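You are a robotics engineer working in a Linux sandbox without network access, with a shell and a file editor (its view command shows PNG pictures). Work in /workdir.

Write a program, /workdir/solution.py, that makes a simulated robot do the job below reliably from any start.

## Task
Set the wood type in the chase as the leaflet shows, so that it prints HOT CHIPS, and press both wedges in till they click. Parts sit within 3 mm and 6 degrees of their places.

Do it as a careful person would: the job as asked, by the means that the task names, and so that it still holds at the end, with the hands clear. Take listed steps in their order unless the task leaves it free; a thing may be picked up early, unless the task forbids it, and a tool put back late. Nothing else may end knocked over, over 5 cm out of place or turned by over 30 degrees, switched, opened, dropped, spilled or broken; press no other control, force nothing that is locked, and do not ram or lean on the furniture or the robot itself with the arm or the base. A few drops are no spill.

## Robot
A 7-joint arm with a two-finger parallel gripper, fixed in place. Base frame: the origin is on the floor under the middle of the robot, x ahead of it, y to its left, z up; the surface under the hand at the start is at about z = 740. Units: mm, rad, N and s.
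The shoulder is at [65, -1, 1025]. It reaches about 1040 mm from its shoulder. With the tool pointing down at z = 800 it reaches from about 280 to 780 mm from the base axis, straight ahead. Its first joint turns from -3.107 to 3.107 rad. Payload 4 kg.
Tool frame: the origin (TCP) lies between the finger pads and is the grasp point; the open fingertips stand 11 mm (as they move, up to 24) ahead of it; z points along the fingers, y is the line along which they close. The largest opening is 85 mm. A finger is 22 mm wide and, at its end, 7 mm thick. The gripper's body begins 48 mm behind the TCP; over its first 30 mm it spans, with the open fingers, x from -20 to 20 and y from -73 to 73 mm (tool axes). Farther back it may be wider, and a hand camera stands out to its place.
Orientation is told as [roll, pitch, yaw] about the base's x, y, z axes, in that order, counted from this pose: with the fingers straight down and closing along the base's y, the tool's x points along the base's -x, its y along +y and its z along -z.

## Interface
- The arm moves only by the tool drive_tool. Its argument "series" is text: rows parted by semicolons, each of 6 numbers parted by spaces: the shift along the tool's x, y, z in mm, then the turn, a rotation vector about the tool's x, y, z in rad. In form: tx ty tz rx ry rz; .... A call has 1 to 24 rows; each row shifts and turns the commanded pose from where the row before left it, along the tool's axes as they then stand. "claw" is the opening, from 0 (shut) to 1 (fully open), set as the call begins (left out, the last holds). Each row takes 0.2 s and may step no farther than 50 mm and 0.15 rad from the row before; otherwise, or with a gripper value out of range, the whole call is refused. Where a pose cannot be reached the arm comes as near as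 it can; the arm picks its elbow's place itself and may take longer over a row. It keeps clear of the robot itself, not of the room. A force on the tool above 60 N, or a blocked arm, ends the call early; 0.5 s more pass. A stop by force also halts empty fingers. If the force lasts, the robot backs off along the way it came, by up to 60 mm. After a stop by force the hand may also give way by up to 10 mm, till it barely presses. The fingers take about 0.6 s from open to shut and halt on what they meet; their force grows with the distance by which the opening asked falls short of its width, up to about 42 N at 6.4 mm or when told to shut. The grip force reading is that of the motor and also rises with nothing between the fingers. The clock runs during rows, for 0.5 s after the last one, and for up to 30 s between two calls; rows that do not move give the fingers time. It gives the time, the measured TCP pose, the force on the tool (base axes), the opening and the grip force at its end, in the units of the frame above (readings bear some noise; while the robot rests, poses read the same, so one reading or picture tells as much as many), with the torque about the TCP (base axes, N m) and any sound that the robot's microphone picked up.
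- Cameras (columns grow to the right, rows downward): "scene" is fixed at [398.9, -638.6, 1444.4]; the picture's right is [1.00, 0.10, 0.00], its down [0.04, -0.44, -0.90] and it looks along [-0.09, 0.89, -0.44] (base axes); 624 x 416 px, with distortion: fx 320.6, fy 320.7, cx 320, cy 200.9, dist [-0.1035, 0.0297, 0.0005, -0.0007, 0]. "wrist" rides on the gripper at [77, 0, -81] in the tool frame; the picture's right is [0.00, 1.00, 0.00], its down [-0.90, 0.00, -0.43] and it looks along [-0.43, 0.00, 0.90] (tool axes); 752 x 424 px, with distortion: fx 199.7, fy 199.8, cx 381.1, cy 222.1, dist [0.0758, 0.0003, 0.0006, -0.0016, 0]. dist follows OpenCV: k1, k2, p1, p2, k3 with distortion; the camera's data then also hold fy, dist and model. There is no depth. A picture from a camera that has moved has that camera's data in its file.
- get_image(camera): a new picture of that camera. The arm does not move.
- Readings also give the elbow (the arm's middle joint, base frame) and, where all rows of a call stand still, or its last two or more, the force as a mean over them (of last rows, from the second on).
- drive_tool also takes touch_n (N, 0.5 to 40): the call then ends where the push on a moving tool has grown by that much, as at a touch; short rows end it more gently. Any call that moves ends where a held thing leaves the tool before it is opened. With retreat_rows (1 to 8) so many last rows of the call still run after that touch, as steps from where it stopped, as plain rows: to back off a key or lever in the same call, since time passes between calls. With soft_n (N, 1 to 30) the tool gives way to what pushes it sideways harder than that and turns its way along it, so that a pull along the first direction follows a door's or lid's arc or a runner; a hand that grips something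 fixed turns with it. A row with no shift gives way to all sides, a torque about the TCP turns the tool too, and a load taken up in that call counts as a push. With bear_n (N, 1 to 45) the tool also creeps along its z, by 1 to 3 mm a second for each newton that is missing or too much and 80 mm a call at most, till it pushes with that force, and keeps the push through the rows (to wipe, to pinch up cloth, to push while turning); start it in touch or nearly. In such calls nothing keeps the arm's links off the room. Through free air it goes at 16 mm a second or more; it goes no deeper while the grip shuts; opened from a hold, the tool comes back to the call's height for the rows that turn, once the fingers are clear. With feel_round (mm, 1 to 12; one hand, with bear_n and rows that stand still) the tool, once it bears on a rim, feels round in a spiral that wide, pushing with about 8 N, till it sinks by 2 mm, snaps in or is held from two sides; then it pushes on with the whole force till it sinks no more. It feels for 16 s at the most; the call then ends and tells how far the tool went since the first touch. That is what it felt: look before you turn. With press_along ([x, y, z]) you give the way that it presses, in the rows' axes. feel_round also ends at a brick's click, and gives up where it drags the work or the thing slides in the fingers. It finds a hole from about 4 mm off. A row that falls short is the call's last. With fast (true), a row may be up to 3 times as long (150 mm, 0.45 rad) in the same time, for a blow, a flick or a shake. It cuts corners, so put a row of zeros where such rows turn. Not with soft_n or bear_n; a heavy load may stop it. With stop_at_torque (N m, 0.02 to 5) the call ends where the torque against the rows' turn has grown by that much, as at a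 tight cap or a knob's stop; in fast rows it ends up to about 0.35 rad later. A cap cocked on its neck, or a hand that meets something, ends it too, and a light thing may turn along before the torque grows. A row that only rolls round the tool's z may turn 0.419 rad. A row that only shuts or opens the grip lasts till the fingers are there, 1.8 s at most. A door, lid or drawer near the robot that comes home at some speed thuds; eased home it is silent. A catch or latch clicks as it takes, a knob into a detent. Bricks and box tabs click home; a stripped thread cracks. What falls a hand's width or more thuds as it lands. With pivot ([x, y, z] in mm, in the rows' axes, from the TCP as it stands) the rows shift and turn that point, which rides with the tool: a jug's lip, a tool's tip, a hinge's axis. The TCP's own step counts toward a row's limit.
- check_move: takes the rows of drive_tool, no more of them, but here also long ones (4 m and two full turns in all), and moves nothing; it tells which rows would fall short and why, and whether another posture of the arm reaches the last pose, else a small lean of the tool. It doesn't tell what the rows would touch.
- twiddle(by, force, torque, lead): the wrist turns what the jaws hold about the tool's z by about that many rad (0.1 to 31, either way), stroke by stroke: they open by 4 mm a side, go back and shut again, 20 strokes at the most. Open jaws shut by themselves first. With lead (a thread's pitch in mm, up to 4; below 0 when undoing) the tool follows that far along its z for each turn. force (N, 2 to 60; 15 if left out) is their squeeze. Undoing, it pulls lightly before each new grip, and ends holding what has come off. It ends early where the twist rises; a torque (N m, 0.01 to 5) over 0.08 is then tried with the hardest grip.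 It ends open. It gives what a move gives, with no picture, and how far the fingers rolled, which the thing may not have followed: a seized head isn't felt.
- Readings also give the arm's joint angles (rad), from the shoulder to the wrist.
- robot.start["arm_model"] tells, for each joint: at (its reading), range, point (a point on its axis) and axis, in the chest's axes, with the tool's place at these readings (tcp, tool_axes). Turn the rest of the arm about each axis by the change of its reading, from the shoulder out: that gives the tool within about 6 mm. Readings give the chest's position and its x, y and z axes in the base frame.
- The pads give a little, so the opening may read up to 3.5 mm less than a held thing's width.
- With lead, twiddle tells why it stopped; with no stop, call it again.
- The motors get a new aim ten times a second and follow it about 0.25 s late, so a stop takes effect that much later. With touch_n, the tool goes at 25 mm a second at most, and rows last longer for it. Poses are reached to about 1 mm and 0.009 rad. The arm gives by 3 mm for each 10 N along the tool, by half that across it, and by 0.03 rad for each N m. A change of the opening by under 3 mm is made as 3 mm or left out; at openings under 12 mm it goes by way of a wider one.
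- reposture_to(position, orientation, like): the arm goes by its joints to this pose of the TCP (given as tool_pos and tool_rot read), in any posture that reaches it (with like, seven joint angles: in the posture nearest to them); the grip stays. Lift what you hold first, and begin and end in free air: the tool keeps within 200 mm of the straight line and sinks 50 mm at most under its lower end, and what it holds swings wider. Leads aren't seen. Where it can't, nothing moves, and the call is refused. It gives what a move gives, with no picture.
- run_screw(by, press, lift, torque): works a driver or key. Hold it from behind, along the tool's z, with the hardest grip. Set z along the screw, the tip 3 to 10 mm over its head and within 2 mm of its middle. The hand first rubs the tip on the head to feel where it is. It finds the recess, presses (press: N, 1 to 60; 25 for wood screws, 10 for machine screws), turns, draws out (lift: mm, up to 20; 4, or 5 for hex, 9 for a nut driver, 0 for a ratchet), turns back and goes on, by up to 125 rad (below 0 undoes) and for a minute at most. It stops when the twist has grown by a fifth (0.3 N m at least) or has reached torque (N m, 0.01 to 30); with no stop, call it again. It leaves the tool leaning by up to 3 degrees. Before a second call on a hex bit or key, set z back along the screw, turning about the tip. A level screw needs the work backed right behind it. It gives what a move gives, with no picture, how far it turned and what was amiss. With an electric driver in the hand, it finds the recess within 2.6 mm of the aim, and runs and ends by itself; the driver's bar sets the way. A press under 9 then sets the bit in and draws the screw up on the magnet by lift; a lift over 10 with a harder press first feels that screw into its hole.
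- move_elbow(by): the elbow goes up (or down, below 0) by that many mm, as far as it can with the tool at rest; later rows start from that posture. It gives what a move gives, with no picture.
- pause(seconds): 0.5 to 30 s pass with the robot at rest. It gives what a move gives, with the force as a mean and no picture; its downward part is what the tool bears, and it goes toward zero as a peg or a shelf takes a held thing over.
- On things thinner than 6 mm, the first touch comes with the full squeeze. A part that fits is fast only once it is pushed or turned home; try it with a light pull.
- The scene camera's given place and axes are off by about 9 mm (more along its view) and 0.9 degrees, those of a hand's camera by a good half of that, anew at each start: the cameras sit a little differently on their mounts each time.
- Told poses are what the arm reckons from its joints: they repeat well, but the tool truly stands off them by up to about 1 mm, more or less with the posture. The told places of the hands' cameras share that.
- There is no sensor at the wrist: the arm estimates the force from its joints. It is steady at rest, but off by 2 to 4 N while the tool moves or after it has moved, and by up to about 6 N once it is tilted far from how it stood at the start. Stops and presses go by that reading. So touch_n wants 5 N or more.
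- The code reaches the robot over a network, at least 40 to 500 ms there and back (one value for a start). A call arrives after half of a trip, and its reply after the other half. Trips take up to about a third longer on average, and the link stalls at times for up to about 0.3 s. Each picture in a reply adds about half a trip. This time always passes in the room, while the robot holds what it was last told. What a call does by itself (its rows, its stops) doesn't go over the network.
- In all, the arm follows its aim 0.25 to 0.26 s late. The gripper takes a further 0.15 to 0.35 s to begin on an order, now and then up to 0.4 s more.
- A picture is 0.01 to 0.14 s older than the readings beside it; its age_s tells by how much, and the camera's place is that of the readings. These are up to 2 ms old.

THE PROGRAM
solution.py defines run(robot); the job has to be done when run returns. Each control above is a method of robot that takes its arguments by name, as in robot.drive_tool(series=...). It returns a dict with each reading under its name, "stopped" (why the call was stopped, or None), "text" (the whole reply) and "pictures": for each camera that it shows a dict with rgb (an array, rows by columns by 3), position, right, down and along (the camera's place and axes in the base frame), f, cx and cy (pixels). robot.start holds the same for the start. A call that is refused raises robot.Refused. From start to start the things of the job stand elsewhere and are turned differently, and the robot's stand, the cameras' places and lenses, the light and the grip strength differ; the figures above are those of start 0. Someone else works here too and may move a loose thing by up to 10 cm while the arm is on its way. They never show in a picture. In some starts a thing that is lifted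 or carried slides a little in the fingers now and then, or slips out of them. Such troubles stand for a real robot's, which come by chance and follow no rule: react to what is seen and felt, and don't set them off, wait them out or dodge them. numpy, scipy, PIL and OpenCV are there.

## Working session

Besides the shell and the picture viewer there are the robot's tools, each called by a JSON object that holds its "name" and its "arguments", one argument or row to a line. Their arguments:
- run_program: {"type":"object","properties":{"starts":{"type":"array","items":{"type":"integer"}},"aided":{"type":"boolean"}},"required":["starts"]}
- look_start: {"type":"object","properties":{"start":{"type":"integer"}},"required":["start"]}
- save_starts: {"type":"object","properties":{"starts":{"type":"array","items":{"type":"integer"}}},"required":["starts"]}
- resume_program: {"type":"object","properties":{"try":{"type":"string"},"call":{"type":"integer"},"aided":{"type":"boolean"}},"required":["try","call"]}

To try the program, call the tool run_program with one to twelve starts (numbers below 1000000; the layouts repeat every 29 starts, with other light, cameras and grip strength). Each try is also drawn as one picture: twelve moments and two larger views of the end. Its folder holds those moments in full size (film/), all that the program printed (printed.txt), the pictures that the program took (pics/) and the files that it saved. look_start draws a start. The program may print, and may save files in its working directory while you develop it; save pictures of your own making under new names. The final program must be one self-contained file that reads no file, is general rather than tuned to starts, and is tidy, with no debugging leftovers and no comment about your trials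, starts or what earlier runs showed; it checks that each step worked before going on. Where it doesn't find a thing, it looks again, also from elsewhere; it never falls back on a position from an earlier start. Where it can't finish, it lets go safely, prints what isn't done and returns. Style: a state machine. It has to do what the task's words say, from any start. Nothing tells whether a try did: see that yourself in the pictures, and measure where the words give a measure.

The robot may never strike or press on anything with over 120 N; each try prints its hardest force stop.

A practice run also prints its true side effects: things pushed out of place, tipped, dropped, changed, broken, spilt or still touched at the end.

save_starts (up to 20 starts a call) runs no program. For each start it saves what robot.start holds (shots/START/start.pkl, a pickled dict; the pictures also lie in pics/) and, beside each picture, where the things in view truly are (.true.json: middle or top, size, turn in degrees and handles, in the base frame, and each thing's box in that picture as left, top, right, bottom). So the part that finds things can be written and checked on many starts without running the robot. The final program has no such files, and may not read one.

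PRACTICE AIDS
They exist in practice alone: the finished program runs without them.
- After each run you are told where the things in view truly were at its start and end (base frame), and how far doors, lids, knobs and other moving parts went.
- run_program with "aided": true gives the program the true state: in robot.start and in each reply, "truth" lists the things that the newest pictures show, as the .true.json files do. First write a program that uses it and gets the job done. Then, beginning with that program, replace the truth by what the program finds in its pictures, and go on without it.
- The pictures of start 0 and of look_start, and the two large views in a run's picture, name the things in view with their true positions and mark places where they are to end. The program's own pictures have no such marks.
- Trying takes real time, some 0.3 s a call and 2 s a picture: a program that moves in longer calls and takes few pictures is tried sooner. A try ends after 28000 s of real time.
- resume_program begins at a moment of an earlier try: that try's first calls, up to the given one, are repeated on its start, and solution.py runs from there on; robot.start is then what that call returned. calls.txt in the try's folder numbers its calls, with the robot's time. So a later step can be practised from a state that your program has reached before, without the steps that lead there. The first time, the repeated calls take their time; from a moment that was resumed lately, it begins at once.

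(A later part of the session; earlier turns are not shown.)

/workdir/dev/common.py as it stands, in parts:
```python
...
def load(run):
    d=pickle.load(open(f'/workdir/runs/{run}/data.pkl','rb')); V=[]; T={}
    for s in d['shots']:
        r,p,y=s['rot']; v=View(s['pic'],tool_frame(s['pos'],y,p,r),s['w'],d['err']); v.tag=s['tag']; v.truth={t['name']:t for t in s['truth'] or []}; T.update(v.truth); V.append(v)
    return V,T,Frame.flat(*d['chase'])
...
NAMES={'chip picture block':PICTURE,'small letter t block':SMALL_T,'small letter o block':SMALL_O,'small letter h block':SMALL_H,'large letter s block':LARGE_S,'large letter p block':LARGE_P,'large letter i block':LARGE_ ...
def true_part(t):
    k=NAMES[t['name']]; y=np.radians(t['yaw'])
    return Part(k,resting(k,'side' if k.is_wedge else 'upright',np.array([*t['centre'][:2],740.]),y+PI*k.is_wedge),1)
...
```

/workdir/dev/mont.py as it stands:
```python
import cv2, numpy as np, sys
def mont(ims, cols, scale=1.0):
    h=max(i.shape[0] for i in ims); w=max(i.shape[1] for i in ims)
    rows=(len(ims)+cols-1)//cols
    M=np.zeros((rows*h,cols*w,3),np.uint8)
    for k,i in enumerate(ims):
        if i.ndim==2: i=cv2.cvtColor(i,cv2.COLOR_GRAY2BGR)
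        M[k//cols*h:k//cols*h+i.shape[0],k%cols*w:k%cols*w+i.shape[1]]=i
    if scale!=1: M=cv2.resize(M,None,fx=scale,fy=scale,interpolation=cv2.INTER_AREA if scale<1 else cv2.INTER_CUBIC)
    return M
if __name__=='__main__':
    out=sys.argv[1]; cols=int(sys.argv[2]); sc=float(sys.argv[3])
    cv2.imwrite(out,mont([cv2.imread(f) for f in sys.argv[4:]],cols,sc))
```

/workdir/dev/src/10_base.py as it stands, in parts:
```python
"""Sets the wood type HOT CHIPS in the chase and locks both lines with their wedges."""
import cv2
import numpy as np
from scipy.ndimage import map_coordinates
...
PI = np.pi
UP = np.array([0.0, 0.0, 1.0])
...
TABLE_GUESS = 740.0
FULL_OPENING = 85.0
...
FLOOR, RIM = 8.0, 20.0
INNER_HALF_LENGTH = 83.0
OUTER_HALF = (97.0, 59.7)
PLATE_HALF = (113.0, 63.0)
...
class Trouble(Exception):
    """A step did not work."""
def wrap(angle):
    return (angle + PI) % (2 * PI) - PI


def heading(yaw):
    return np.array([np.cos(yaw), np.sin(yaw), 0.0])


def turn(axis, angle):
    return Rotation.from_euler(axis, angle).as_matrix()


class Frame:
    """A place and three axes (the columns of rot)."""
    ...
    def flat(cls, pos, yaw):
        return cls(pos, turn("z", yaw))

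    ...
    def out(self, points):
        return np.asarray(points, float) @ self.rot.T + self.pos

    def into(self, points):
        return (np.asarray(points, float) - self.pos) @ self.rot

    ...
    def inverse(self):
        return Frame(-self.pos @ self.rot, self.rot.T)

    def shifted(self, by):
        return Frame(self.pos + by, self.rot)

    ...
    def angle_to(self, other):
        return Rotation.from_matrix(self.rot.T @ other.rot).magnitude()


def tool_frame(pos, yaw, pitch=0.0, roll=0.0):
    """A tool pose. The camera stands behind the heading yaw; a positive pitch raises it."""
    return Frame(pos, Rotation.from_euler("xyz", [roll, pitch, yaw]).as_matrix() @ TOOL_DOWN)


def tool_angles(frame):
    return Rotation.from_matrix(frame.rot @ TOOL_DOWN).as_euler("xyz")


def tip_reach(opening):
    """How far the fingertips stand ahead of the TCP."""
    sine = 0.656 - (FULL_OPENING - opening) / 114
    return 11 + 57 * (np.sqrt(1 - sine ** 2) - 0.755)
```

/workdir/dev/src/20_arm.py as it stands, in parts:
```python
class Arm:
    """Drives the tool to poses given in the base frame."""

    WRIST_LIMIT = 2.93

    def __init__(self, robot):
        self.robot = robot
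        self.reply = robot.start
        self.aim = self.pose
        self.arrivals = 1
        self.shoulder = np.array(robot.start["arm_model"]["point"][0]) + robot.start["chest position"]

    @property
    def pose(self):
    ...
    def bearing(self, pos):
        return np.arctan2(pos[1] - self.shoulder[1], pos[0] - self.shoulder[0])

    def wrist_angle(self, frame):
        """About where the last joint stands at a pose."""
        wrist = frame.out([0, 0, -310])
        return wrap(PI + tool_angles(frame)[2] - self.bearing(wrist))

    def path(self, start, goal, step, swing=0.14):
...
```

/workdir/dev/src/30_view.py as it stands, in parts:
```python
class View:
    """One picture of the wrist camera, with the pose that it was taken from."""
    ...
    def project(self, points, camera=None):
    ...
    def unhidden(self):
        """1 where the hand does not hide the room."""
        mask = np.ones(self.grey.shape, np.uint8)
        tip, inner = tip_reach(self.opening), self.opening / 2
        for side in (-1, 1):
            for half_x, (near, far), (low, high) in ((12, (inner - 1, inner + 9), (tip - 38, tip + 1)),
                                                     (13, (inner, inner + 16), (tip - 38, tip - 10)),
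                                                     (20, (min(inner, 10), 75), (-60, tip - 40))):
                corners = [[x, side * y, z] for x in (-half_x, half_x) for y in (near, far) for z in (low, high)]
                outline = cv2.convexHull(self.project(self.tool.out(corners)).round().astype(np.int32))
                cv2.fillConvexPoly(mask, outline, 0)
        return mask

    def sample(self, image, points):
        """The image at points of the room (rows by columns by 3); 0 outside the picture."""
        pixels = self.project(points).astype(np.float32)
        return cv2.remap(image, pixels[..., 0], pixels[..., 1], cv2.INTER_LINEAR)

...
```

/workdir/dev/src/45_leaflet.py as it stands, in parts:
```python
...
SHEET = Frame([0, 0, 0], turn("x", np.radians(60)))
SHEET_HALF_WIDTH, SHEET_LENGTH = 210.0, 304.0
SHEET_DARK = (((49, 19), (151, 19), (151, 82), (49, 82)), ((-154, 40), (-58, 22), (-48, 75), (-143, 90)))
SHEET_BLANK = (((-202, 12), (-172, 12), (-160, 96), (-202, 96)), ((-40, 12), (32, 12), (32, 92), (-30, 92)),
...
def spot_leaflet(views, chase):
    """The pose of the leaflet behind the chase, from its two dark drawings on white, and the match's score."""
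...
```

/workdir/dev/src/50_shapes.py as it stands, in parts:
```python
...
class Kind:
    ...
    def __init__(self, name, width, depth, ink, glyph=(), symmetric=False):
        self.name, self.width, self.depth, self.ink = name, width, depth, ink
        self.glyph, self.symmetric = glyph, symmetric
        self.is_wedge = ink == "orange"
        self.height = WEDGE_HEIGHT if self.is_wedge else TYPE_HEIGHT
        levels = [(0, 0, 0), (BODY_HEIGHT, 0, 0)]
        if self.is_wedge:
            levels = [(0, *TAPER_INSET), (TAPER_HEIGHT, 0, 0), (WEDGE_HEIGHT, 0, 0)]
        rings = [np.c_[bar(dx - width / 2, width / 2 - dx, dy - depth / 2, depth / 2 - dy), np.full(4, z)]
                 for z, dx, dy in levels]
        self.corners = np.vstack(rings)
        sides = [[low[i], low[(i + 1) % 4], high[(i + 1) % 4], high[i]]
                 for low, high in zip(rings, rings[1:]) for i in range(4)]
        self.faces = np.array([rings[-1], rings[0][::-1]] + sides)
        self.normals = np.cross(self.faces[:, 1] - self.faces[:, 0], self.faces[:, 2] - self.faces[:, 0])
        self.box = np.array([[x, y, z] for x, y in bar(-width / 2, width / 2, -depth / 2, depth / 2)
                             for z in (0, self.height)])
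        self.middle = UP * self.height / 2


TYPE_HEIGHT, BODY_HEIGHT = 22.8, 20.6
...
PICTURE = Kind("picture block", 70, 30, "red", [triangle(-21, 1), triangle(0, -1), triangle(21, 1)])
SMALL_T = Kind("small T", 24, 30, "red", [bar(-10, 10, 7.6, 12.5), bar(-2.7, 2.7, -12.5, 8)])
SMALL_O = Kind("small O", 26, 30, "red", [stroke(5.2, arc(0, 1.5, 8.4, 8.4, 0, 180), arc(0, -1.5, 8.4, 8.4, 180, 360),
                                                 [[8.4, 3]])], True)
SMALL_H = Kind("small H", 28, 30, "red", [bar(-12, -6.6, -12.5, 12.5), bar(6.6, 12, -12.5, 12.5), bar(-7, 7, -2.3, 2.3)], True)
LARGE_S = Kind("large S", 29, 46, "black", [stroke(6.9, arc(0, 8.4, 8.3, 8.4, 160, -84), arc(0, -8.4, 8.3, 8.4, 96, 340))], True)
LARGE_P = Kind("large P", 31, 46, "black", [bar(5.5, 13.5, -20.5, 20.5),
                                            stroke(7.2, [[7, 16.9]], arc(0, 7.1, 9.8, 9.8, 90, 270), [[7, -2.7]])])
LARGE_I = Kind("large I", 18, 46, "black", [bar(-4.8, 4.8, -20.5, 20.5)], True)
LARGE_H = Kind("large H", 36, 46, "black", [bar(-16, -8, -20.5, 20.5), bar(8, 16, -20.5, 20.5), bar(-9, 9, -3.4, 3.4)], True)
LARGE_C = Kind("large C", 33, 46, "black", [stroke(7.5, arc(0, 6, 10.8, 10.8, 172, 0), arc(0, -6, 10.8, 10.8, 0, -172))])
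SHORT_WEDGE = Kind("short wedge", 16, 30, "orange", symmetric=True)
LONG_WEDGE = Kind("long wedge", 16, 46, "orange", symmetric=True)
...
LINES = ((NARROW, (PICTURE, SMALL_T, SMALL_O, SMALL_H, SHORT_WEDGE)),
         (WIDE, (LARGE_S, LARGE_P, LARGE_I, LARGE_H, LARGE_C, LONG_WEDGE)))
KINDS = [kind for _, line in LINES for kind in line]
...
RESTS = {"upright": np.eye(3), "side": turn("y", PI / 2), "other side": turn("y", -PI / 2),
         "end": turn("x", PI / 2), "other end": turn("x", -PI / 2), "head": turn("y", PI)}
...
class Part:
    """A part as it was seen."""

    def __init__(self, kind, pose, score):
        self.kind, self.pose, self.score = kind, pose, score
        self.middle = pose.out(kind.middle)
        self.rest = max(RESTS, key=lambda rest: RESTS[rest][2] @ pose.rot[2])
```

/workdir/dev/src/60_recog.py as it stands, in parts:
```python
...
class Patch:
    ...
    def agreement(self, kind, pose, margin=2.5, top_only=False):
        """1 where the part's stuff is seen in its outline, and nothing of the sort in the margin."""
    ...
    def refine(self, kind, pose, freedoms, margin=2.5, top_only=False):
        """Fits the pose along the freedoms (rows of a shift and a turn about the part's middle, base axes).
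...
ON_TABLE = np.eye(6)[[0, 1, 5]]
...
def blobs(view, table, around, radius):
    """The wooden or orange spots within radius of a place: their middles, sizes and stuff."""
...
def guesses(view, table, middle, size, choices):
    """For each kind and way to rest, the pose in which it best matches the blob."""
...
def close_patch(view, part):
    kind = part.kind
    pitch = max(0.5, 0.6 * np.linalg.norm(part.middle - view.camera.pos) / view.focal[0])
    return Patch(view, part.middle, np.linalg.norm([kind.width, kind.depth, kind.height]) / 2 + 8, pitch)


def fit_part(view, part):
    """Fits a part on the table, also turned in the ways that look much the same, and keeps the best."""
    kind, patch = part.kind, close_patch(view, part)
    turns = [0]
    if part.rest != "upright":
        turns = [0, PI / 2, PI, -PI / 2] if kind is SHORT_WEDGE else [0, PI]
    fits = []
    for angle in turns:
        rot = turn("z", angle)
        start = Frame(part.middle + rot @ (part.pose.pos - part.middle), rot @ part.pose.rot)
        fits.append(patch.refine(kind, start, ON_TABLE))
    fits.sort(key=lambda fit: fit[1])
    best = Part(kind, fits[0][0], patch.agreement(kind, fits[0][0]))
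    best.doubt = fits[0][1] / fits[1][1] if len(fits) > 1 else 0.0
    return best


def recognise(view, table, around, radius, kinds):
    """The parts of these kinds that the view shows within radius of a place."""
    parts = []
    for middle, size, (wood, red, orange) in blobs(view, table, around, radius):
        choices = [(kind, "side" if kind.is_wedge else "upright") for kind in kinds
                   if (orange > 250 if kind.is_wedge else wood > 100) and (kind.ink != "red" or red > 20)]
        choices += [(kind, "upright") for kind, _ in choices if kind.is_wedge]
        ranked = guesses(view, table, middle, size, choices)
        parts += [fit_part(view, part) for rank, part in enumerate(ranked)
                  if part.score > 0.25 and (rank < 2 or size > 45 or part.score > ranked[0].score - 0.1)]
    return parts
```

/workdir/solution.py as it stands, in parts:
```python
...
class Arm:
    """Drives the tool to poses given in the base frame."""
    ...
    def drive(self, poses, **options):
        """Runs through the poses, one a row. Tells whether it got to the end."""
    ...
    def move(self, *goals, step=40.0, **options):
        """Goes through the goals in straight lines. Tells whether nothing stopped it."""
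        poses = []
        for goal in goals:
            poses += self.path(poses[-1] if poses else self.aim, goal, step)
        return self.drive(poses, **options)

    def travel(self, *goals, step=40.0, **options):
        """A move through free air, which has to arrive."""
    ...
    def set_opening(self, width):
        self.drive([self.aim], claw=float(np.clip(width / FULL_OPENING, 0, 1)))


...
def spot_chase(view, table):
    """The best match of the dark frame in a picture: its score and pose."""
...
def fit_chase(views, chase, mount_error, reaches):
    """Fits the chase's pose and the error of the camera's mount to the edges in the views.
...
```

```bash
cd /workdir; python3 - <<'E'
import re
p='dev/src/20_arm.py'; s=open(p).read()
s=s.replace('''    WRIST_LIMIT = 2.93

''','''    UPPER_ARM, FOREARM, HAND = 420.0, 315.0, 310.0

''')
s=s.replace('''        wrist = frame.out([0, 0, -310])
        return wrap(PI + tool_angles(frame)[2] - self.bearing(wrist))
''','''        return wrap(PI + tool_angles(frame)[2] - self.bearing(frame.out(-UP * self.HAND)))

    def reaches(self, frame):
        """Whether the arm, elbow up, takes a pose well within the ranges of its joints."""
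        wrist = frame.out(-UP * self.HAND)
        span = np.linalg.norm(wrist - self.shoulder)
        if not 290 < span < 715:
            return False
        slope = np.arcsin((wrist - self.shoulder)[2] / span) - np.arccos(
            (span ** 2 + self.FOREARM ** 2 - self.UPPER_ARM ** 2) / (2 * span * self.FOREARM))
        x, y, z = (heading(self.bearing(wrist)) * np.cos(slope) + UP * np.sin(slope)) @ frame.rot
        return 0.3 < np.arccos(z) < 1.9 and max(abs(np.arctan2(y, x)), abs(self.wrist_angle(frame))) < 2.65
''')
open(p,'w').write(s)
E
cat > dev/src/70_plan.py <<'E'


def box_points(xs, ys, zs, spacing):
    """Points on the faces of a box."""
    axes = [np.linspace(low, high, int((high - low) / spacing) + 2) for low, high in (xs, ys, zs)]
    grid = np.stack(np.meshgrid(*axes, indexing="ij"), -1)
    skin = np.ones(grid.shape[:3], bool)
    skin[1:-1, 1:-1, 1:-1] = False
    return grid[skin]


HAND_BODY = np.vstack([box_points(*box, 14) for box in (
    ((-20, 20), (-62, 62), (-95, -45)), ((-38, 38), (-38, 38), (-340, -95)), ((-55, -35), (-20, 20), (-122, -82)),
    ((62, 102), (-20, 20), (-118, -76)), ((35, 82), (-46, 46), (-168, -132)))])


def hand_points(opening, closed):
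    """Points on the hand (tool frame) with the room that the fingers sweep from the opening to closed."""
    inner, tip = opening / 2, tip_reach(closed)
    finger = np.vstack([box_points((-11, 11), (closed / 2, inner + 7), (tip - 38, tip), 3.5),
                        box_points((-8, 8), (inner, inner + 14), (tip - 38, tip - 12), 6),
                        box_points((-19, 19), (inner, inner + 31), (-60, tip - 42), 10)])
    return np.vstack([finger, finger * [1, -1, 1], HAND_BODY])


class Obstacle:
    """A box between two corners of a frame, of which the hand keeps clear by a margin."""

    def __init__(self, frame, low, high, margin=0.0):
        self.frame = frame * Frame(np.add(low, high) / 2)
        self.half, self.margin = np.subtract(high, low) / 2, margin

    def gaps(self, points):
        beyond = np.abs(self.frame.into(points)) - self.half
        return np.linalg.norm(np.maximum(beyond, 0), axis=1) + np.minimum(beyond.max(1), 0) - self.margin


def place_of(kind):
    """The channel of a part, and its pose in the chase's frame."""
    channel, line = next(entry for entry in LINES if kind in entry[1])
    widths = [member.width for member in line]
    gap = (2 * INNER_HALF_LENGTH - sum(widths)) / (len(line) + 1)
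    index = line.index(kind)
    x = -INNER_HALF_LENGTH + sum(widths[:index]) + gap * (index + 1) + kind.width / 2
    return channel, Frame([x, np.mean(channel), FLOOR])


class Grasp:
    """A tool pose at which the fingers close on a part, and what the part is taken for."""

    SLACK, HOVER = 9.0, 42.0

    def __init__(self, part, purpose, yaw, pitch):
        self.part, self.purpose, self.yaw, self.pitch = part, purpose, yaw, pitch
        corners = part.pose.out(part.kind.box)
        bottom, top = corners[:, 2].min(), corners[:, 2].max()
        self.width = np.ptp(corners @ heading(yaw + PI / 2))
        self.opening = min(self.width + self.SLACK, FULL_OPENING)
        height = max(top - 18, bottom + 3 + 11 * abs(np.sin(pitch)))
        if purpose == "insert":
            height = top - 14 if part.kind.is_wedge else bottom + RIM - FLOOR + 1.5
        tips = np.array([*part.middle[:2], height]) - heading(yaw) * 5 * np.sin(pitch)
        self.tool = tool_frame(tips, yaw, pitch) * Frame(-UP * tip_reach(self.width))
        self.held = self.tool.inverse() * part.pose
        self.hand = hand_points(self.opening, self.width)
        self.above = self.tool.shifted(UP * self.HOVER)


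class Planner:
    """Chooses grasps and places on the table that leave the hand room."""

    ENOUGH, AMPLE = 1.5, 8.0

    def __init__(self, arm, chase, leaflet, parts, failed):
        self.arm, self.chase, self.parts, self.failed = arm, chase, parts, failed
        self.obstacles = {part.kind: Obstacle(part.pose, part.kind.box.min(0), part.kind.box.max(0)) for part in parts}
        self.obstacles.update(
            plate=Obstacle(chase, [-PLATE_HALF[0], -PLATE_HALF[1], 0], [*PLATE_HALF, FLOOR], 1),
            frame=Obstacle(chase, [-OUTER_HALF[0], -OUTER_HALF[1], 0], [*OUTER_HALF, RIM]),
            leaflet=Obstacle(leaflet * SHEET, [-SHEET_HALF_WIDTH, 0, -150], [SHEET_HALF_WIDTH, SHEET_LENGTH, 0], 6))

    def gaps(self, points, kind):
        return np.min([obstacle.gaps(points) for name, obstacle in self.obstacles.items() if name is not kind], 0)

    def room(self, tool, grasp):
        """How far the opened hand keeps from other things, and its body from the table."""
        over_table = tool.out(HAND_BODY)[:, 2].min() - self.chase.pos[2] - 6
        return min(self.gaps(tool.out(grasp.hand), grasp.part.kind).min(), over_table, self.AMPLE)

    def onward_grasps(self, part):
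        """The grasps that take a part into the chase, or tip it a quarter turn towards upright."""
        if part.rest == "upright":
            return [Grasp(part, "insert", part.pose.yaw + half, 0.0) for half in (0, PI)]
        top = part.pose.rot[:, 2]
        yaws = [part.pose.yaw, part.pose.yaw + PI] if part.rest == "head" else [np.arctan2(top[1], top[0])]
        return [Grasp(part, "tip", yaw, pitch) for yaw in yaws for pitch in (0.95, 0.85)]

    def shifting_grasps(self, part):
        axis = part.pose.rot[:, np.abs(part.pose.rot[2]).argmin()]
        return [Grasp(part, "shift", np.arctan2(axis[1], axis[0]) + quarter * PI / 2, pitch)
                for quarter in range(4) for pitch in (0, 0.15, -0.15, 0.3, -0.3, 0.45, 0.6, 0.75, 0.9)]

    def best(self, grasps, least):
        """The grasp in reach with the most room, if it has the least that is asked."""
        rated = []
        for grasp in grasps:
            if self.arm.reaches(grasp.tool) and self.arm.reaches(grasp.above):
                room = min(self.room(grasp.tool, grasp), self.room(grasp.above, grasp))
                room -= 4 * sum(np.linalg.norm(tool.pos - grasp.tool.pos) < 8 and tool.angle_to(grasp.tool) < 0.5
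                                for tool in self.failed)
                turning = abs(wrap(grasp.yaw - tool_angles(self.arm.aim)[2]))
                if room >= least:
                    rated.append((room - 4 * abs(grasp.pitch) * (grasp.purpose == "shift") - 0.4 * turning, grasp))
        return max(rated, key=lambda entry: entry[0])[1] if rated else None

    def grasp_for(self, part):
        """The next grasp that brings a part on: of the part itself, or of a neighbour that is in the way."""
        near = sorted((other for other in self.parts if other.kind is not part.kind and not other.is_set
                       and np.linalg.norm(other.middle - part.middle) < 110),
                      key=lambda other: np.linalg.norm(other.middle - part.middle))
        for least in (self.ENOUGH, -1, -5):
            grasp = self.best(self.onward_grasps(part), least)
            for candidate in [part] + near:
                grasp = grasp or self.best(self.shifting_grasps(candidate), least)
            if grasp:
                return grasp
        raise Trouble(f"the {part.kind.name} can't be reached")

    def free_place(self, grasp):
        """The tool pose that sets the held part on the table where it can be taken for its next step."""
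        kind = grasp.part.kind
        spots = np.array([[x, y, 0] for x in range(-240, 241, 20) for y in range(-165, 36, 20)], float)
        free = self.gaps(self.chase.out(spots + 10 * UP), kind)
        liking = np.minimum(free, 75) - 0.08 * np.linalg.norm(spots - [0, -125, 0], axis=1)
        best = (-np.inf, None)
        for spot in self.chase.out(spots[np.argsort(-liking)[:40]]):
            for swing in (0.5, -0.5, 0.75, -0.75, 0.25, -0.25, 1.0, 0.625, -0.625, 0.375, -0.375):
                tool = tool_frame([0, 0, 0], self.arm.bearing(spot) + swing * PI, grasp.pitch - PI / 2 * (grasp.purpose == "tip"))
                pose = tool * grasp.held
                shift = spot - pose.out(kind.middle) * [1, 1, 0] - UP * pose.out(kind.box)[:, 2].min()
                tool, part = tool.shifted(shift), Part(kind, pose.shifted(shift), 1.0)
                if not (self.arm.reaches(tool) and self.arm.reaches(tool.shifted(UP * 70))):
                    continue
                room = min(self.room(tool, grasp), self.gaps(part.pose.out(kind.box), kind).min() - 12)
                if room > best[0]:
                    onward = [self.room(step.tool, step) for step in self.onward_grasps(part) if self.arm.reaches(step.above)]
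                    best = max(best, (min(room, max(onward, default=0.0)), tool), key=lambda entry: entry[0])
                if best[0] >= self.AMPLE - 1:
                    return best[1]
        if best[0] < 0:
            raise Trouble(f"there is no room to set the {kind.name} down")
        return best[1]
E
python3 - <<'E'
p='/workdir/dev/src/50_shapes.py'; s=open(p).read()
s=s.replace('''    def __init__(self, kind, pose, score):
        self.kind, self.pose, self.score = kind, pose, score
''','''    def __init__(self, kind, pose, score, is_set=False):
        self.kind, self.pose, self.score, self.is_set = kind, pose, score, is_set
''')
open(p,'w').write(s)
E
cat dev/t8.py | head -50
```

```text
from common import *
err=pickle.load(open('../runs/007_start6/data.pkl','rb'))['err']
V=[]
for k in range(9):
    d=pickle.load(open(f'../runs/004_start6/leaf{k}.pkl','rb')); r,p,y=d['rot']; V.append(View(d['pic'],tool_frame(d['pos'],y,p,r),85,err))
def sheet(x):
    f=Frame.flat([504.3,645.7,740],np.radians(-47+x[2])); return f*Frame([0,x[0],0],turn('x',np.radians(x[1])))*Frame([0,148.5,0])
def cost(x,ret=False):
    g=plane_grid(sheet(x),220,160,1.5 if not ret else .6); I=[];M=[]
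    for v in V:
        a=v.sample(v.grey,g); m=v.sample(v.clear.astype(np.float32),g)>.99
        I.append(a-cv2.GaussianBlur(a,(0,0),6) if not ret else v.sample(v.rgb,g)); M.append(m)
    I=np.array(I);M=np.array(M)
    if ret: return (I*M[...,None]).sum(0)/np.maximum(M.sum(0),1)[...,None]
    mu=(I*M).sum(0)/np.maximum(M.sum(0),1); return (((I-mu)*M)**2).sum()/M.sum()
from scipy.optimize import minimize
r=minimize(cost,[-96,62,0],method='Nelder-Mead',options=dict(initial_simplex=np.array([-96,62,0])+np.vstack([np.zeros(3),np.diag([5,2,1])]),xatol=.05)); print(r.x,r.fun)
im=u8(cost(r.x,True))[::-1].copy()
for x in range(-200,201,50): cv2.line(im,(int((x+220)/.6),0),(int((x+220)/.6),600),(0,0,255) if x==0 else (255,128,0))
for z in range(0,301,50): cv2.line(im,(0,int((308.5-z)/.6)),(800,int((308.5-z)/.6)),(255,128,0))
P=np.full((im.shape[0],900,3),255,np.uint8); px=lambda p:(int(450+p[0]),int(330-p[1]))
cv2.rectangle(P,px([-113,63]),px([113,-63]),(0,0,0))
for s in range(29):
    d=pickle.load(open(f'../shots/{s}/start.pkl','rb')); r,p,y=d['tool_rot']
    sc,c=spot_chase(View(d['pictures']['wrist'],tool_frame(d['tool_pos'],y,p,r),85,np.zeros(6)),740)
    if sc<.44: continue
    c=Frame.flat(c.pos,-PI/4); T={t['name']:t for cam in('scene','wrist') for t in json.load(open(f'../shots/{s}/pics/000_{cam}.true.json'))['things']}
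    for n,t in T.items():
        q=c.into(t['centre'])
        if n in NAMES: cv2.circle(P,px(q),3,(0,0,255) if np.hypot(t['centre'][0]-60,t['centre'][1])>715 else (0,120,0),-1)
        elif 'leaflet' in n:
            f=Frame.flat(t['centre'],np.radians(t['yaw'])); cv2.line(P,px(c.into(f.out([-210,-96,0]))),px(c.into(f.out([210,-96,0]))),(255,0,0))
        else: cv2.circle(P,px(q),26,(128,128,128))
    cv2.circle(P,px(c.into([60,0,0])+[0,400,0]),2,(255,0,255),-1)
cv2.imwrite('m1.png',np.hstack([im,P]))
```

```bash
cd /workdir; python3 - <<'E'
p='/workdir/dev/src/30_view.py'; s=open(p).read()
s=s.replace('''        mask = np.ones(self.grey.shape, np.uint8)
''','''        mask = np.ones(self.grey.shape, np.uint8)
''')
s=s.replace('''    def sample(self, image, points):''','''    def hide(self, points):
        """Leaves out whatever lies behind or within a body that has these points all over it."""
        points = points[self.camera.into(points)[:, 2] > 10]
        if len(points) > 2:
            cv2.fillConvexPoly(self.clear, cv2.convexHull(self.project(points).round().astype(np.int32)), 0)

    def shows(self, points):
        """The share of the points that are in plain view."""
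        return self.sample(self.clear, points[None]).mean()

    def sample(self, image, points):''')
open(p,'w').write(s)

p='/workdir/dev/src/60_recog.py'; s=open(p).read()
i=s.index('def fit_part')
s=s[:i]+'''def fit_part(view, part):
    """Fits a resting part, also turned in the ways that look much the same, and keeps the best."""
    kind, patch = part.kind, close_patch(view, part)
    turns = [np.eye(3)]
    if part.rest in ("upright", "head"):
        turns += [Rotation.from_rotvec(PI * part.pose.rot[:, 1]).as_matrix()] * kind.is_wedge
    else:
        turns += [turn("z", angle) for angle in ((PI / 2, PI, -PI / 2) if kind is SHORT_WEDGE else (PI,))]
    fits = [patch.refine(kind, Frame(part.middle + rot @ (part.pose.pos - part.middle), rot @ part.pose.rot), ON_TABLE)
            for rot in turns]
    pose = min(fits, key=lambda fit: fit[1])[0]
    return Part(kind, pose, patch.agreement(kind, pose))


def recognise(view, table, around, radius, choices):
    """The parts that the view shows within radius of a place, out of these kinds and ways to rest."""
    parts = []
    for middle, size, (wood, red, orange) in blobs(view, table, around, radius):
        likely = [(kind, rest) for kind, rest in choices if (orange > 250 if kind.is_wedge else wood > 100)
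                  and (kind.ink != "red" or red > 20 or rest != "upright")]
        ranked = guesses(view, table, middle, size, likely)
        parts += [fit_part(view, part) for rank, part in enumerate(ranked)
                  if part.score > 0.25 and (rank < 2 or size > 45 or part.score > ranked[0].score - 0.1)]
    return parts


def overlap(one, other):
    return any((np.abs(a.pose.into(b.pose.out(b.kind.core)) - a.kind.middle) < a.kind.box.max(0) - a.kind.middle).all(1).any()
               for a, b in ((one, other), (other, one)))


def sort_out(sightings):
    """The best sightings that go together: one of each kind, and no two in one place."""
    parts = {}
    for part in sorted(sightings, key=lambda part: -part.weight):
        if part.kind not in parts and not any(overlap(part, other) for other in parts.values()):
            parts[part.kind] = part
    return parts
'''
open(p,'w').write(s)

p='/workdir/dev/src/50_shapes.py'; s=open(p).read()
s=s.replace('''        self.middle = UP * self.height / 2
''','''        self.middle = UP * self.height / 2
        self.core = self.middle + np.vstack([share * (self.box - self.middle) for share in (0, 0.35, 0.7)])
''')
s=s.replace('''        self.middle = pose.out(kind.middle)
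''','''        self.middle, self.weight = pose.out(kind.middle), score
''')
open(p,'w').write(s)
p='/workdir/dev/src/45_leaflet.py'; s=open(p).read()
s=s.replace('''SHEET_DARK =''','''SHEET_POINTS = SHEET.out([[x, y, 0] for x in np.linspace(-SHEET_HALF_WIDTH, SHEET_HALF_WIDTH, 15)
                          for y in np.linspace(10, SHEET_LENGTH, 15)])
SHEET_DARK =''',1)
open(p,'w').write(s)
p='/workdir/dev/src/10_base.py'; s=open(p).read()
s=s.replace('import cv2\n','from collections import Counter\nfrom enum import Enum, auto\n\nimport cv2\n',1)
open(p,'w').write(s)
E
cat > dev/src/90_main.py <<'E'


class State(Enum):
    FIND_CHASE = auto()
    CALIBRATE = auto()
    SURVEY = auto()
    CHOOSE = auto()
    LOCATE = auto()
    PICK = auto()
    SET_DOWN = auto()
    INSERT = auto()
    CHECK = auto()
    PRESS = auto()
    FINAL_CHECK = auto()
    RECOVER = auto()
    GIVE_UP = auto()
    DONE = auto()


class Typesetter:
    """The state machine. Each state is a method of its name, which gives the next state."""

    CARRY_HEIGHT = 50.0

    def __init__(self, robot):
        self.robot = robot
        self.arm = Arm(robot)
        self.mount_error = np.zeros(6)
        self.chase = self.leaflet = None
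        self.sightings, self.loose, self.placed = [], {}, {}
        self.done, self.tumbled, self.failed = set(), set(), []
        self.kind = self.grasp = None
        self.visits = Counter()

    def run(self):
        state = State.FIND_CHASE
        while state is not State.DONE:
            self.visits[state, self.kind] += 1
            if self.visits[state, self.kind] > 8:
                state = State.GIVE_UP
            try:
                state = getattr(self, state.name.lower())()
            except (Trouble, self.robot.Refused) as trouble:
                print(f"{state.name}: {trouble}")
                state = State.RECOVER

    # Seeing and moving

    @property
    def table(self):
        return self.chase.pos[2]

    def look(self):
        picture = self.robot.get_image(camera="wrist")["pictures"]["wrist"]
        return View(picture, self.arm.pose, self.arm.opening, self.mount_error)

    def at_chase(self, x, y, z, yaw=0.0, pitch=0.0):
        return tool_frame(self.chase.out([x, y, z]), self.chase.yaw + yaw, pitch)

    def planner(self):
        return Planner(self.arm, self.chase, self.leaflet, [*self.loose.values(), *self.placed.values()], self.failed)

    def observe(self, view, around, radius, replace=True):
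        """Finds the loose parts around a place. What it sees takes the place of older sightings there."""
        view.hide(self.leaflet.out(SHEET_POINTS))
        for part in self.placed.values():
            view.hide(part.pose.out(part.kind.box))
        kinds = [kind for kind in KINDS if kind not in self.placed]
        if self.grasp:
            view.hide((view.tool * self.grasp.held).out(self.grasp.part.kind.box * 1.1))
            kinds.remove(self.grasp.part.kind)
        choices = [(kind, rest) for kind in kinds for rest in RESTS
                   if rest == "upright" or rest == "side" and kind.is_wedge or kind in self.tumbled]
        found = [part for part in recognise(view, self.table, around, radius, choices) if part.score > 0.4]
        for part in found:
            distance = np.linalg.norm(part.middle - view.camera.pos)
            part.weight = part.score * (1 + view.shows(part.pose.out(part.kind.core))) / 2 - distance / 1000
        if replace:
            self.sightings = [part for part in self.sightings if np.linalg.norm((part.middle - around)[:2]) > radius - 15
                              or view.shows(part.pose.out(part.kind.core)) < 0.8]
        self.sightings += found
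        self.loose = sort_out(self.sightings)
        return found

    def raised(self, tool):
        """The pose over a tool pose at which the fingers, and what they hold, pass over the parts."""
        points = box_points((-11, 11), (-45, 45), (0, 24), 100)
        if self.grasp:
            points = np.vstack([points, self.grasp.held.out(self.grasp.part.kind.box)])
        lowest = tool.out(np.vstack([points, HAND_BODY]))[:, 2].min()
        return tool.shifted(UP * max(self.table + self.CARRY_HEIGHT - lowest, 0))

    def go_to(self, goal, **options):
        """Goes up, across and down to a pose, turning only well in front of the leaflet."""
        arm = self.arm
        start, end = self.raised(arm.aim), self.raised(goal)
        if np.linalg.norm(goal.pos - arm.aim.pos) < 15 and goal.angle_to(arm.aim) < 0.2:
            return arm.travel(goal, **options)
        if start.pos[2] > arm.aim.pos[2] + 3:
            arm.travel(start, step=25)
        route = [end]
        if start.angle_to(end) > 0.2 or np.linalg.norm(start.pos - end.pos) > 60:
            gates = [pose.shifted(self.leaflet.rot[:, 1] * min(-85 - self.leaflet.into(pose.pos)[1], 0)) for pose in (start, end)]
            if max(abs(tool_angles(pose)[1]) for pose in gates) > 0.2 and start.angle_to(end) > 0.2:
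                height = max(start.pos[2], end.pos[2], self.table + 105)
                gates = [gate.shifted(UP * (height - gate.pos[2])) for gate in gates]
                middle = self.chase.into((gates[0].pos + gates[1].pos) / 2)
                hub = self.chase.out([np.clip(middle[0], -150, 150), np.clip(middle[1], -100, -40), middle[2]])
                gates[1:1] = [tool_frame(hub, tool_angles(gate)[2]) for gate in gates]
            route = gates + route
        arm.travel(*route, **options)
        if end.pos[2] > goal.pos[2] + 0.1:
            arm.travel(goal, step=20)

    def check_hold(self):
        """Makes sure that the part is still between the fingers."""
        if abs(self.arm.opening - self.grasp.width + 1.5) > 3.5:
            raise Trouble(f"the {self.grasp.part.kind.name} is not in the grip as it should be")

    def slide_in_hand(self):
        """Looks at the held part and takes its pose in the hand anew. Gives how far it has slid."""
        self.check_hold()
        view, kind = self.look(), self.grasp.part.kind
        expected = view.tool * self.grasp.held
        x, y, z = view.tool.rot.T
        patch = close_patch(view, Part(kind, expected, 1.0))
        pose, _ = patch.refine(kind, expected, np.array([[*x, 0, 0, 0], [*z, 0, 0, 0], [0, 0, 0, *y]]))
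        self.seen_held = view.tool.inverse() * pose
        return np.linalg.norm(pose.out(kind.box) - expected.out(kind.box), axis=1).max()

    def release(self, opening):
        self.arm.set_opening(opening)
        self.grasp = None
        self.arm.travel(self.arm.aim.shifted(UP * Grasp.HOVER), step=15)

    # The states

    def find_chase(self):
        arm = self.arm
        first = arm.bearing(arm.pose.pos)
        for swing in (None, 0, 0.6, -0.6, 1.2, -1.2):
            if swing is not None:
                place = arm.shoulder * [1, 1, 0] + 430 * heading(first + swing) + (TABLE_GUESS + 320) * UP
                arm.travel(tool_frame(place, first + swing - 1.2), claw=1.0)
            score, self.chase = spot_chase(self.look(), TABLE_GUESS)
            if score > 0.55:
                return State.CALIBRATE
        raise Trouble("the chase is not in sight")

    def calibrate(self):
        """Views the chase from all sides, which fixes its place and the camera's place on the hand."""
        views = []
        self.arm.travel(self.at_chase(0, -30, 300, 0.5), claw=1.0)
        for stand in ((0, -20, 200, 0.5), (0, 0, 100, 0.9), (0, 0, 100, 0), (-60, -10, 95, 0), (50, 0, 110, 0, 0.4),
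                      (0, 0, 100, -PI / 2), (-90, -30, 150, -PI / 2), (90, -30, 150, -PI / 2),
                      (0, 0, 100, -PI), (60, -10, 95, -PI), (30, 0, 130, -PI, -0.35)):
            self.arm.travel(self.at_chase(*stand))
            views.append(self.look())
            if len(views) == 1:
                self.chase = spot_chase(views[0], TABLE_GUESS)[1]
            if len(views) in (1, 3, 6, 11):
                self.chase, self.mount_error, shares = fit_chase(views, self.chase, self.mount_error, (8, 5, 3, 2), 1)
                if np.median(shares) < 0.5:
                    raise Trouble("the chase's edges don't match")
        return State.SURVEY

    def survey(self):
        """Looks over the whole work area for the leaflet and the loose parts."""
        stands = [(x, -80, 190, -PI / 2, 0) for x in (-270, -90, 90, 270)]
        stands += [(x, 20, 190, -PI / 2, 0.5) for x in (270, 90, -90, -270)]
        views = []
        for stand in stands:
            (self.go_to if self.leaflet else self.arm.travel)(self.at_chase(*stand), claw=1.0)
            views.append(self.look())
        if not self.leaflet:
            self.leaflet, score = spot_leaflet(views[5:7], self.chase)
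        self.sightings = []
        for view, (x, _, _, _, pitch) in zip(views, stands):
            self.observe(view, self.chase.out([x, 110 if pitch else -90, 0]), 190, replace=False)
        return State.CHOOSE

    def choose(self):
        """Takes up the leaflet's next step."""
        self.kind = next((kind for kind in KINDS if kind not in self.done), None)
        if self.kind is None:
            return State.FINAL_CHECK
        return State.CHECK if self.kind in self.placed else State.LOCATE

    def locate(self):
        """Plans a grasp and looks from just above it, till the plan fits what the look shows."""
        fresh = []
        for _ in range(6):
            if self.kind not in self.loose:
                return State.SURVEY
            self.plan = self.planner().grasp_for(self.loose[self.kind])
            part, above = self.plan.part, self.plan.above
            if (any(part is seen for seen in fresh) and part.score > 0.6
                    and np.linalg.norm(above.pos - self.arm.aim.pos) < 12 and above.angle_to(self.arm.aim) < 0.2):
                return State.PICK
            self.go_to(above, claw=min(self.plan.opening + 12, FULL_OPENING) / FULL_OPENING)
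            fresh = self.observe(self.look(), part.middle, 105)
        raise Trouble(f"the {self.kind.name} is not seen clearly")

    def pick(self):
        arm, grasp = self.arm, self.plan
        arm.travel(grasp.tool.shifted(UP * 30), claw=grasp.opening / FULL_OPENING, step=6)
        if not arm.move(grasp.tool, step=5, touch_n=10):
            self.failed.append(grasp.tool)
            raise Trouble(f"the fingers met something on their way to the {grasp.part.kind.name}")
        arm.set_opening(0)
        across = arm.pose.rot[:, 1]
        grasp.held = arm.pose.inverse() * grasp.part.pose.shifted(across * (across @ (arm.pose.pos - grasp.part.middle)))
        self.grasp = grasp
        self.sightings = [part for part in self.sightings if not overlap(part, grasp.part) and part.kind is not grasp.part.kind]
        self.loose = sort_out(self.sightings)
        self.check_hold()
        return State.INSERT if grasp.purpose == "insert" else State.SET_DOWN

    def set_down(self):
        """Sets the held part on a free place, tipped by a quarter turn if it was taken for that."""
        arm, grasp = self.arm, self.grasp
        tool = self.planner().free_place(grasp)
        self.go_to(tool.shifted(UP * 25))
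        self.slide_in_hand()
        arm.move(tool.shifted(UP * 5), step=5, touch_n=8) and arm.move(tool.shifted(-UP * 0.5), step=1.5, touch_n=8)
        part = Part(grasp.part.kind, tool * grasp.held, 0.7)
        self.release(grasp.opening)
        self.sightings.append(part)
        self.loose = sort_out(self.sightings)
        return State.LOCATE

    def insert(self):
        """Enters the part into its channel with one edge first, rights it at the wall and slides it to its place."""
        arm, grasp, kind = self.arm, self.grasp, self.kind
        (wall, _), place = place_of(kind)
        x = place.pos[0]

        def tool(x, y, z, tilt=0.0):
            """The tool pose that puts the part's near bottom edge at a place, y from the near wall."""
            return self.chase * Frame([x, wall + y, z], turn("x", tilt)) * Frame([0, kind.depth / 2, 0]) * grasp.held.inverse()

        if kind.symmetric and abs(wrap(tool_angles(tool(0, 0, 0))[2] - grasp.yaw)) > PI / 2:
            grasp.held = grasp.held * Frame.flat([0, 0, 0], PI)
        if kind.is_wedge:
            self.go_to(tool(x, 0.5, RIM + 18))
            self.slide_in_hand()
            arm.move(tool(x, 0.5, FLOOR - 1), step=3, touch_n=12)
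        else:
            tilt, entry = 6.0 / kind.depth, x + 4
            self.go_to(tool(entry, 2.7, RIM + 16, tilt))
            self.slide_in_hand()
            if not arm.move(tool(entry, 2.7, RIM - 3.2, tilt), step=4, touch_n=10):
                raise Trouble(f"the {kind.name} met something on its way into the channel")
            arm.drive([tool(entry, y, RIM - 3.2, tilt * share) for y, share in ((0, 1), (0, 0.7), (-0.2, 0.3), (-0.3, 0))])
            arm.move(tool(entry, 0.3, FLOOR + 0.5), step=2.5, touch_n=15)
            if self.chase.into((arm.pose * grasp.held).pos)[2] > FLOOR + 3:
                raise Trouble(f"the {kind.name} does not go down into the channel")
            arm.move(tool(x, 0.5, FLOOR + 0.5), step=2, touch_n=10)
        self.check_hold()
        self.placed[kind] = Part(kind, arm.pose * grasp.held, 1.0, is_set=True)
        self.release(grasp.width + 5)
        return State.CHECK

    def check(self):
        kind = self.kind
        view, part = self.look(), self.placed[kind]
        patch = close_patch(view, part)
        start = Frame.flat([*part.pose.pos[:2], self.table + FLOOR], part.pose.yaw)
        pose, _ = patch.refine(kind, start, ON_TABLE, margin=1.0, top_only=True)
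        self.placed[kind] = Part(kind, pose, patch.agreement(kind, pose, -1.0, top_only=True), is_set=True)
        if kind.is_wedge:
            return State.PRESS
        self.done.add(kind)
        return State.CHOOSE

    def press(self):
        arm, kind = self.arm, self.kind
        top = place_of(kind)[1].out(UP * (kind.height + tip_reach(0)))
        yaw = np.round(wrap(tool_angles(arm.aim)[2] - self.chase.yaw) / PI) * PI
        arm.travel(self.at_chase(*(top + UP * 20), yaw), claw=0.0, step=5)
        arm.move(self.at_chase(*(top - UP * 15), yaw), step=2, touch_n=35)
        arm.travel(self.at_chase(*(top + UP * 30), yaw), step=10)
        self.done.add(kind)
        return State.CHOOSE

    def final_check(self):
        self.go_to(self.at_chase(0, -30, 140, -PI / 2), claw=1.0)
        self.look()
        return State.DONE

    def recover(self):
        return State.GIVE_UP

    def give_up(self):
        print("Not done: " + ", ".join(kind.name for kind in KINDS if kind not in self.done))
        return State.DONE


def run(robot):
    Typesetter(robot).run()
E
cat > dev/hook_log.py <<'E'


# ---- development hook
import json as _json, time as _time, traceback as _tb
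_NAMES={'chip picture block':PICTURE,'small letter t block':SMALL_T,'small letter o block':SMALL_O,'small letter h block':SMALL_H,'large letter s block':LARGE_S,'large letter p block':LARGE_P,'large letter i block':LARGE_I,'large letter h block':LARGE_H,'large letter c block':LARGE_C,'short wedge':SHORT_WEDGE,'long wedge':LONG_WEDGE}
class _Robot:
    def __init__(s,r): s._r=r; s.start=r.start; s.Refused=r.Refused; s.n=0; s.job=None; s.truth=None
    def __getattr__(s,name):
        def call(**k):
            rep=getattr(s._r,name)(**k); s.n+=1; j=s.job
            if name=='get_image':
                s.truth=rep.get('truth')
                _looks.write(_json.dumps(dict(n=s.n,state=j.state,kind=j.kind and j.kind.name,pos=j.arm.reply['tool_pos'],rot=j.arm.reply['tool_rot'],w=j.arm.opening,err=list(j.mount_error),chase=j.chase and [list(j.chase.pos),j.chase.yaw],leaflet=j.leaflet and [list(j.leaflet.pos),j.leaflet.yaw],held=j.grasp and [j.grasp.part.kind.name,j.grasp.held.pos.tolist(),j.grasp.held.rot.tolist()],truth=s.truth))+'\n'); _looks.flush()
                _log(f'  {s.n} look')
            elif 'tool_pos' in rep:
                c=j.chase or Frame([0,0,0]); a=j.arm.aim; r=rep['tool_rot']
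                extra={x:y for x,y in rep.items() if x not in('stopped','text','clock','tool_pos','tool_rot','force','wrist_torque','grip_width','finger_force','joint angles','elbow','chest position','chest axes','pictures','truth')}
                _log(f"  {s.n} t{rep['clock']:.0f} rows{k.get('series','').count(';')+1} {dict((x,round(y,2)) for x,y in k.items() if isinstance(y,(int,float)))} at{c.into(rep['tool_pos']).round(1).tolist()} miss{((rep['tool_pos']-a.pos)@c.rot).round(1).tolist()} rpy{np.degrees([r[0],r[1],wrap(r[2]-c.yaw)]).round(1).tolist()} F{(rep['force']@c.rot).round(1).tolist()} w{rep['grip_width']} j{np.round(rep['joint angles'],1)[[2,4,5,6]].tolist()} {rep['stopped'] or ''} {extra or ''}")
                _texts.write(f"--- {s.n}\n{rep['text']}\n"); _texts.flush()
            return rep
        return call
def _log(*a): print(*a,file=_f,flush=True)
def run(robot):
    global _f,_looks,_texts
    _f=open('log.txt','w'); _looks=open('looks.jsonl','w'); _texts=open('texts.txt','w')
    r=_Robot(robot); job=r.job=Typesetter(r); job.state=None
    def wrapstate(name):
        f=getattr(job,name)
        def g():
            job.state=name; _log(name.upper(),job.kind and job.kind.name); t=_time.process_time()
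            try: out=f()
            except Trouble as e: _log('TROUBLE',e); raise
            c=job.chase
            if name=='calibrate': _log(' chase',c.pos.round(2),np.degrees(c.yaw).round(2),job.mount_error.round(2))
            if name=='survey':
                _log(' leaflet',c.into(job.leaflet.pos).round(),np.degrees(job.leaflet.yaw).round(1))
                for p in job.loose.values(): _log('  ',p.kind.name,p.rest,c.into(p.middle).round()[:2],round(p.score,2),round(p.weight,2))
            if name=='locate' and out is State.PICK: p=job.plan; _log(' plan',p.part.kind.name,p.part.rest,p.purpose,'pitch',p.pitch,'score',round(p.part.score,2),c.into(p.part.middle).round(1),'room',round(job.planner().room(p.tool,p),1))
            if name=='check' and job.kind in job.placed: p=job.placed[job.kind]; _log(' set',(c.into(p.pose.pos)-place_of(p.kind)[1].pos).round(1),np.degrees(wrap(p.pose.yaw-c.yaw)).round(1),round(p.score,2))
            if _time.process_time()-t>3: _log(' cpu',round(_time.process_time()-t,1))
            return out
        setattr(job,name,g)
    for st in State:
        if st is not State.DONE: wrapstate(st.name.lower())
    sl=job.slide_in_hand
    def slide(*a):
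        h=job.grasp.held; m=job.grasp.part.kind.middle; d=sl(*a); s=job.seen_held
        _log(' slide',np.round(d,2),(s.out(m)-h.out(m)).round(2),np.degrees(Rotation.from_matrix(s.rot@h.rot.T).as_rotvec()).round(1)); return d
    job.slide_in_hand=slide
    try: job.run()
    except Exception: _log(_tb.format_exc()); raise
E
cat > dev/build.sh <<'E'
#!/bin/sh
cd /workdir; cat dev/src/*.py $1 > solution.py; python3 -m py_compile solution.py && python3 -m pyflakes solution.py 2>/dev/null; true
E
chmod +x dev/build.sh; dev/build.sh dev/hook_log.py
cat > dev/t11.py <<'E'
from common import *
class FA(Arm):
    def __init__(s): s.shoulder=np.array([60,0,1025.]); s.aim=tool_frame([0,0,0],-PI/4)
import collections
tot=collections.Counter()
for s in range(29):
    d=pickle.load(open(f'../shots/{s}/start.pkl','rb')); r,p,y=d['tool_rot']
    sc,c=spot_chase(View(d['pictures']['wrist'],tool_frame(d['tool_pos'],y,p,r),85,np.zeros(6)),740)
    if sc<.44: print(s,'nochase'); continue
    c=Frame.flat(c.pos,-PI/4); T={t['name']:t for cam in('scene','wrist') for t in json.load(open(f'../shots/{s}/pics/000_{cam}.true.json'))['things']}
    L=c*Frame([-60,170,0])
    if 'title type leaflet' in T: t=T['title type leaflet']; L=Frame.flat([*t['centre'][:2],740],np.radians(t['yaw']))*Frame([0,-99,0])
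    else: L=c*Frame([-60,230,0])
    loose={NAMES[n]:true_part(t) for n,t in T.items() if n in NAMES}; placed={}; out=[]; t0=time.time(); arm=FA()
    for k in KINDS:
        for it in range(6):
            P=Planner(arm,c,L,[*loose.values(),*placed.values()],[])
            try:
                g=P.grasp_for(loose[k]); room=P.room(g.tool,g)
                out.append(g.purpose[0]+('' if g.part.kind is k else 'N')+(f'{g.pitch:.2f}'[1:] if g.pitch and g.purpose=='shift' else '')+(f'({room:.0f})' if room<3 else '')); tot[g.purpose]+=1
                del loose[g.part.kind]
                if g.purpose=='insert': placed[k]=Part(k,c*place_of(k)[1],1,True); break
                tool=Planner(arm,c,L,[*loose.values(),*placed.values()],[]).free_place(g); loose[g.part.kind]=Part(g.part.kind,tool*g.held,1)
            except Trouble as e: out.append(str(e)); break
        out.append('|')
    print(s,c.pos[:2].round(),''.join(out),round(time.time()-t0,1))
print(tot)
E
cd dev; python3 t11.py
```

```text
0 [354. 487.] i|i|i|i|ti|i|i|i|i|i|ssssss| 0.6
1 [402. 454.] i|i|i|s.60i|ssssss|i|i|i|i|i|sti| 0.8
2 [426. 416.] i|i|i|i|ssssss|i|i|i|i|i|ssssss| 6.1
3 [436. 398.] i|i|i|i|ssssss|i|i|i|i|i|ssssss| 5.8
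4 [321. 526.] i|i|s.15i|i|ssssss|i|i|i|i|i|ssssss| 1.4
5 [362. 489.] i|s.15i|i|i|ssssss|i|i|i|i|i|sti| 1.1
6 [356. 420.] i|i|i|i|sti|i|i|i|i|s.15i|ssssss| 5.9
7 [446. 409.] i|i|i|i|ti|i|i|i|i|i|ssssss| 2.5
8 [458. 508.] i|i|i|i|s.15ti|i|s.30i|i|s0.30i|i|s(-5)ti| 0.6
9 [384. 384.] i|i|i|i|ssssss|i|i|i|i|i|ssssss| 12.4
10 [353. 482.] i|i|s.60i|i|ti|s.90i|i|i|i|i|ssssss| 0.8
11 [356. 490.] i|i|i|i|s.15sssss|i|i|i|i|i|ssssss| 1.2
12 [428. 483.] i|sNsNsNsNsNsN|i|i|ssti|i|i|s.15i|s.90i|i|sti| 1.8
13 [486. 474.] i|s.30i|s.30i|i|sti|i|i|i|s.15i|i|ti| 0.5
14 [330. 437.] i|i|i|i|ti|i|i|i|i|i|ti| 0.1
15 [389. 450.] i|i|s.30i|i|ssssss|i|i|i|s.15i|i|ssssss| 4.3
16 [464. 455.] i|i|i|i|sti|i|i|i|i|i|sti| 0.3
17 [431. 416.] i|i|i|i|s.60sssss|i|i|i|i|i|ssssss| 5.8
18 [495. 420.] i|i|i|i|sti|s0.15i|i|i|i|s.30i|ti| 0.4
19 [438. 342.] i|i|i|i|s0.15ti|i|i|i|i|i|ssssss| 7.3
20 nochase
21 [466. 454.] s0.15i|i|i|i|ti|i|s.30i|i|i|i|sti| 0.5
22 [390. 516.] i|i|i|i|sti|i|i|i|i|i|t(2)i| 0.3
23 [397. 380.] i|i|i|i|ti|i|i|i|i|i|ti| 0.2
24 [325. 454.] i|i|i|i|ssssss|i|i|i|i|i|sti| 4.6
25 [491. 418.] i|s.15i|s0.15i|i|ssssss|i|i|s.15i|s0.15i|i|sti| 1.1
26 [390. 447.] i|i|i|i|ssssss|i|i|i|i|i|ti| 2.3
27 [473. 450.] i|i|s.15i|i|t(2)i|i|s0.15i|i|i|i|ti| 0.3
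28 [365. 488.] i|i|i|s.15i|s.30sssss|i|i|i|i|i|ssssss| 1.3
Counter({'insert': 281, 'shift': 205, 'tip': 30})
```

```bash
cd /workdir/dev; cat > t12.py <<'E'
from common import *
sh=np.array([60,0,1025.])
def q(frame):
    wrist=frame.out(-UP*310); span=np.linalg.norm(wrist-sh); b=np.arctan2(wrist[1],wrist[0]-60)
    if span>735: return '   far      '
    slope=np.arcsin((wrist-sh)[2]/span)-np.arccos((span**2+315**2-420**2)/(2*span*315))
    x,y,z=(heading(b)*np.cos(slope)+UP*np.sin(slope))@frame.rot
    return f'{span:.0f}/{np.arccos(z):.2f}/{abs(np.arctan2(y,x)):.2f}'
for pitch in (.9,-.67):
  for r in (350,400,450,500,550,600):
    print(pitch,r,'  '.join(q(tool_frame([60+r,0,765],s*PI,pitch)) for s in (.25,.375,.5,.625,.75,.875,1)))
E
python3 t12.py
```

```text
0.9 350 553/1.45/2.88  501/1.26/2.84  431/1.06/2.90  348/0.90/3.13  257/0.95/2.72  170/1.48/2.42  127/2.34/3.14
0.9 400 601/1.57/2.82  546/1.36/2.75  473/1.12/2.79  386/0.94/2.99  293/0.94/2.92  210/1.32/2.69  171/1.77/3.14
0.9 450 648/1.71/2.74  591/1.46/2.66  516/1.19/2.68  427/0.96/2.85  334/0.91/3.09  253/1.17/2.87  218/1.43/3.14
0.9 500 697/1.89/2.64  638/1.57/2.56  560/1.25/2.57  470/0.99/2.71  377/0.87/3.02  299/1.03/3.02  266/1.19/3.14
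0.9 550    far        684/1.70/2.44  605/1.33/2.45  514/1.02/2.56  421/0.84/2.86  345/0.90/3.14  314/1.01/3.14
0.9 600    far        731/1.95/2.21  651/1.42/2.31  559/1.05/2.42  466/0.81/2.69  393/0.79/3.02  363/0.84/3.14
-0.67 350 254/0.71/0.22  329/0.69/0.15  400/0.84/0.34  460/1.03/0.36  505/1.18/0.28  533/1.29/0.16  543/1.33/0.00
-0.67 400 297/0.67/0.00  372/0.72/0.33  444/0.91/0.47  506/1.12/0.45  553/1.30/0.34  583/1.42/0.19  593/1.47/0.00
-0.67 450 343/0.63/0.22  417/0.75/0.50  490/0.98/0.58  553/1.22/0.53  602/1.42/0.40  632/1.57/0.22  643/1.62/0.00
-0.67 500 389/0.60/0.43  462/0.79/0.66  536/1.05/0.70  601/1.32/0.62  651/1.57/0.47  682/1.75/0.26  693/1.82/0.00
-0.67 550 436/0.59/0.65  509/0.83/0.81  583/1.14/0.81  649/1.45/0.71  700/1.76/0.55  732/2.08/0.33     far      
-0.67 600 484/0.59/0.87  556/0.89/0.96  630/1.23/0.92  697/1.61/0.82     far           far           far      
```

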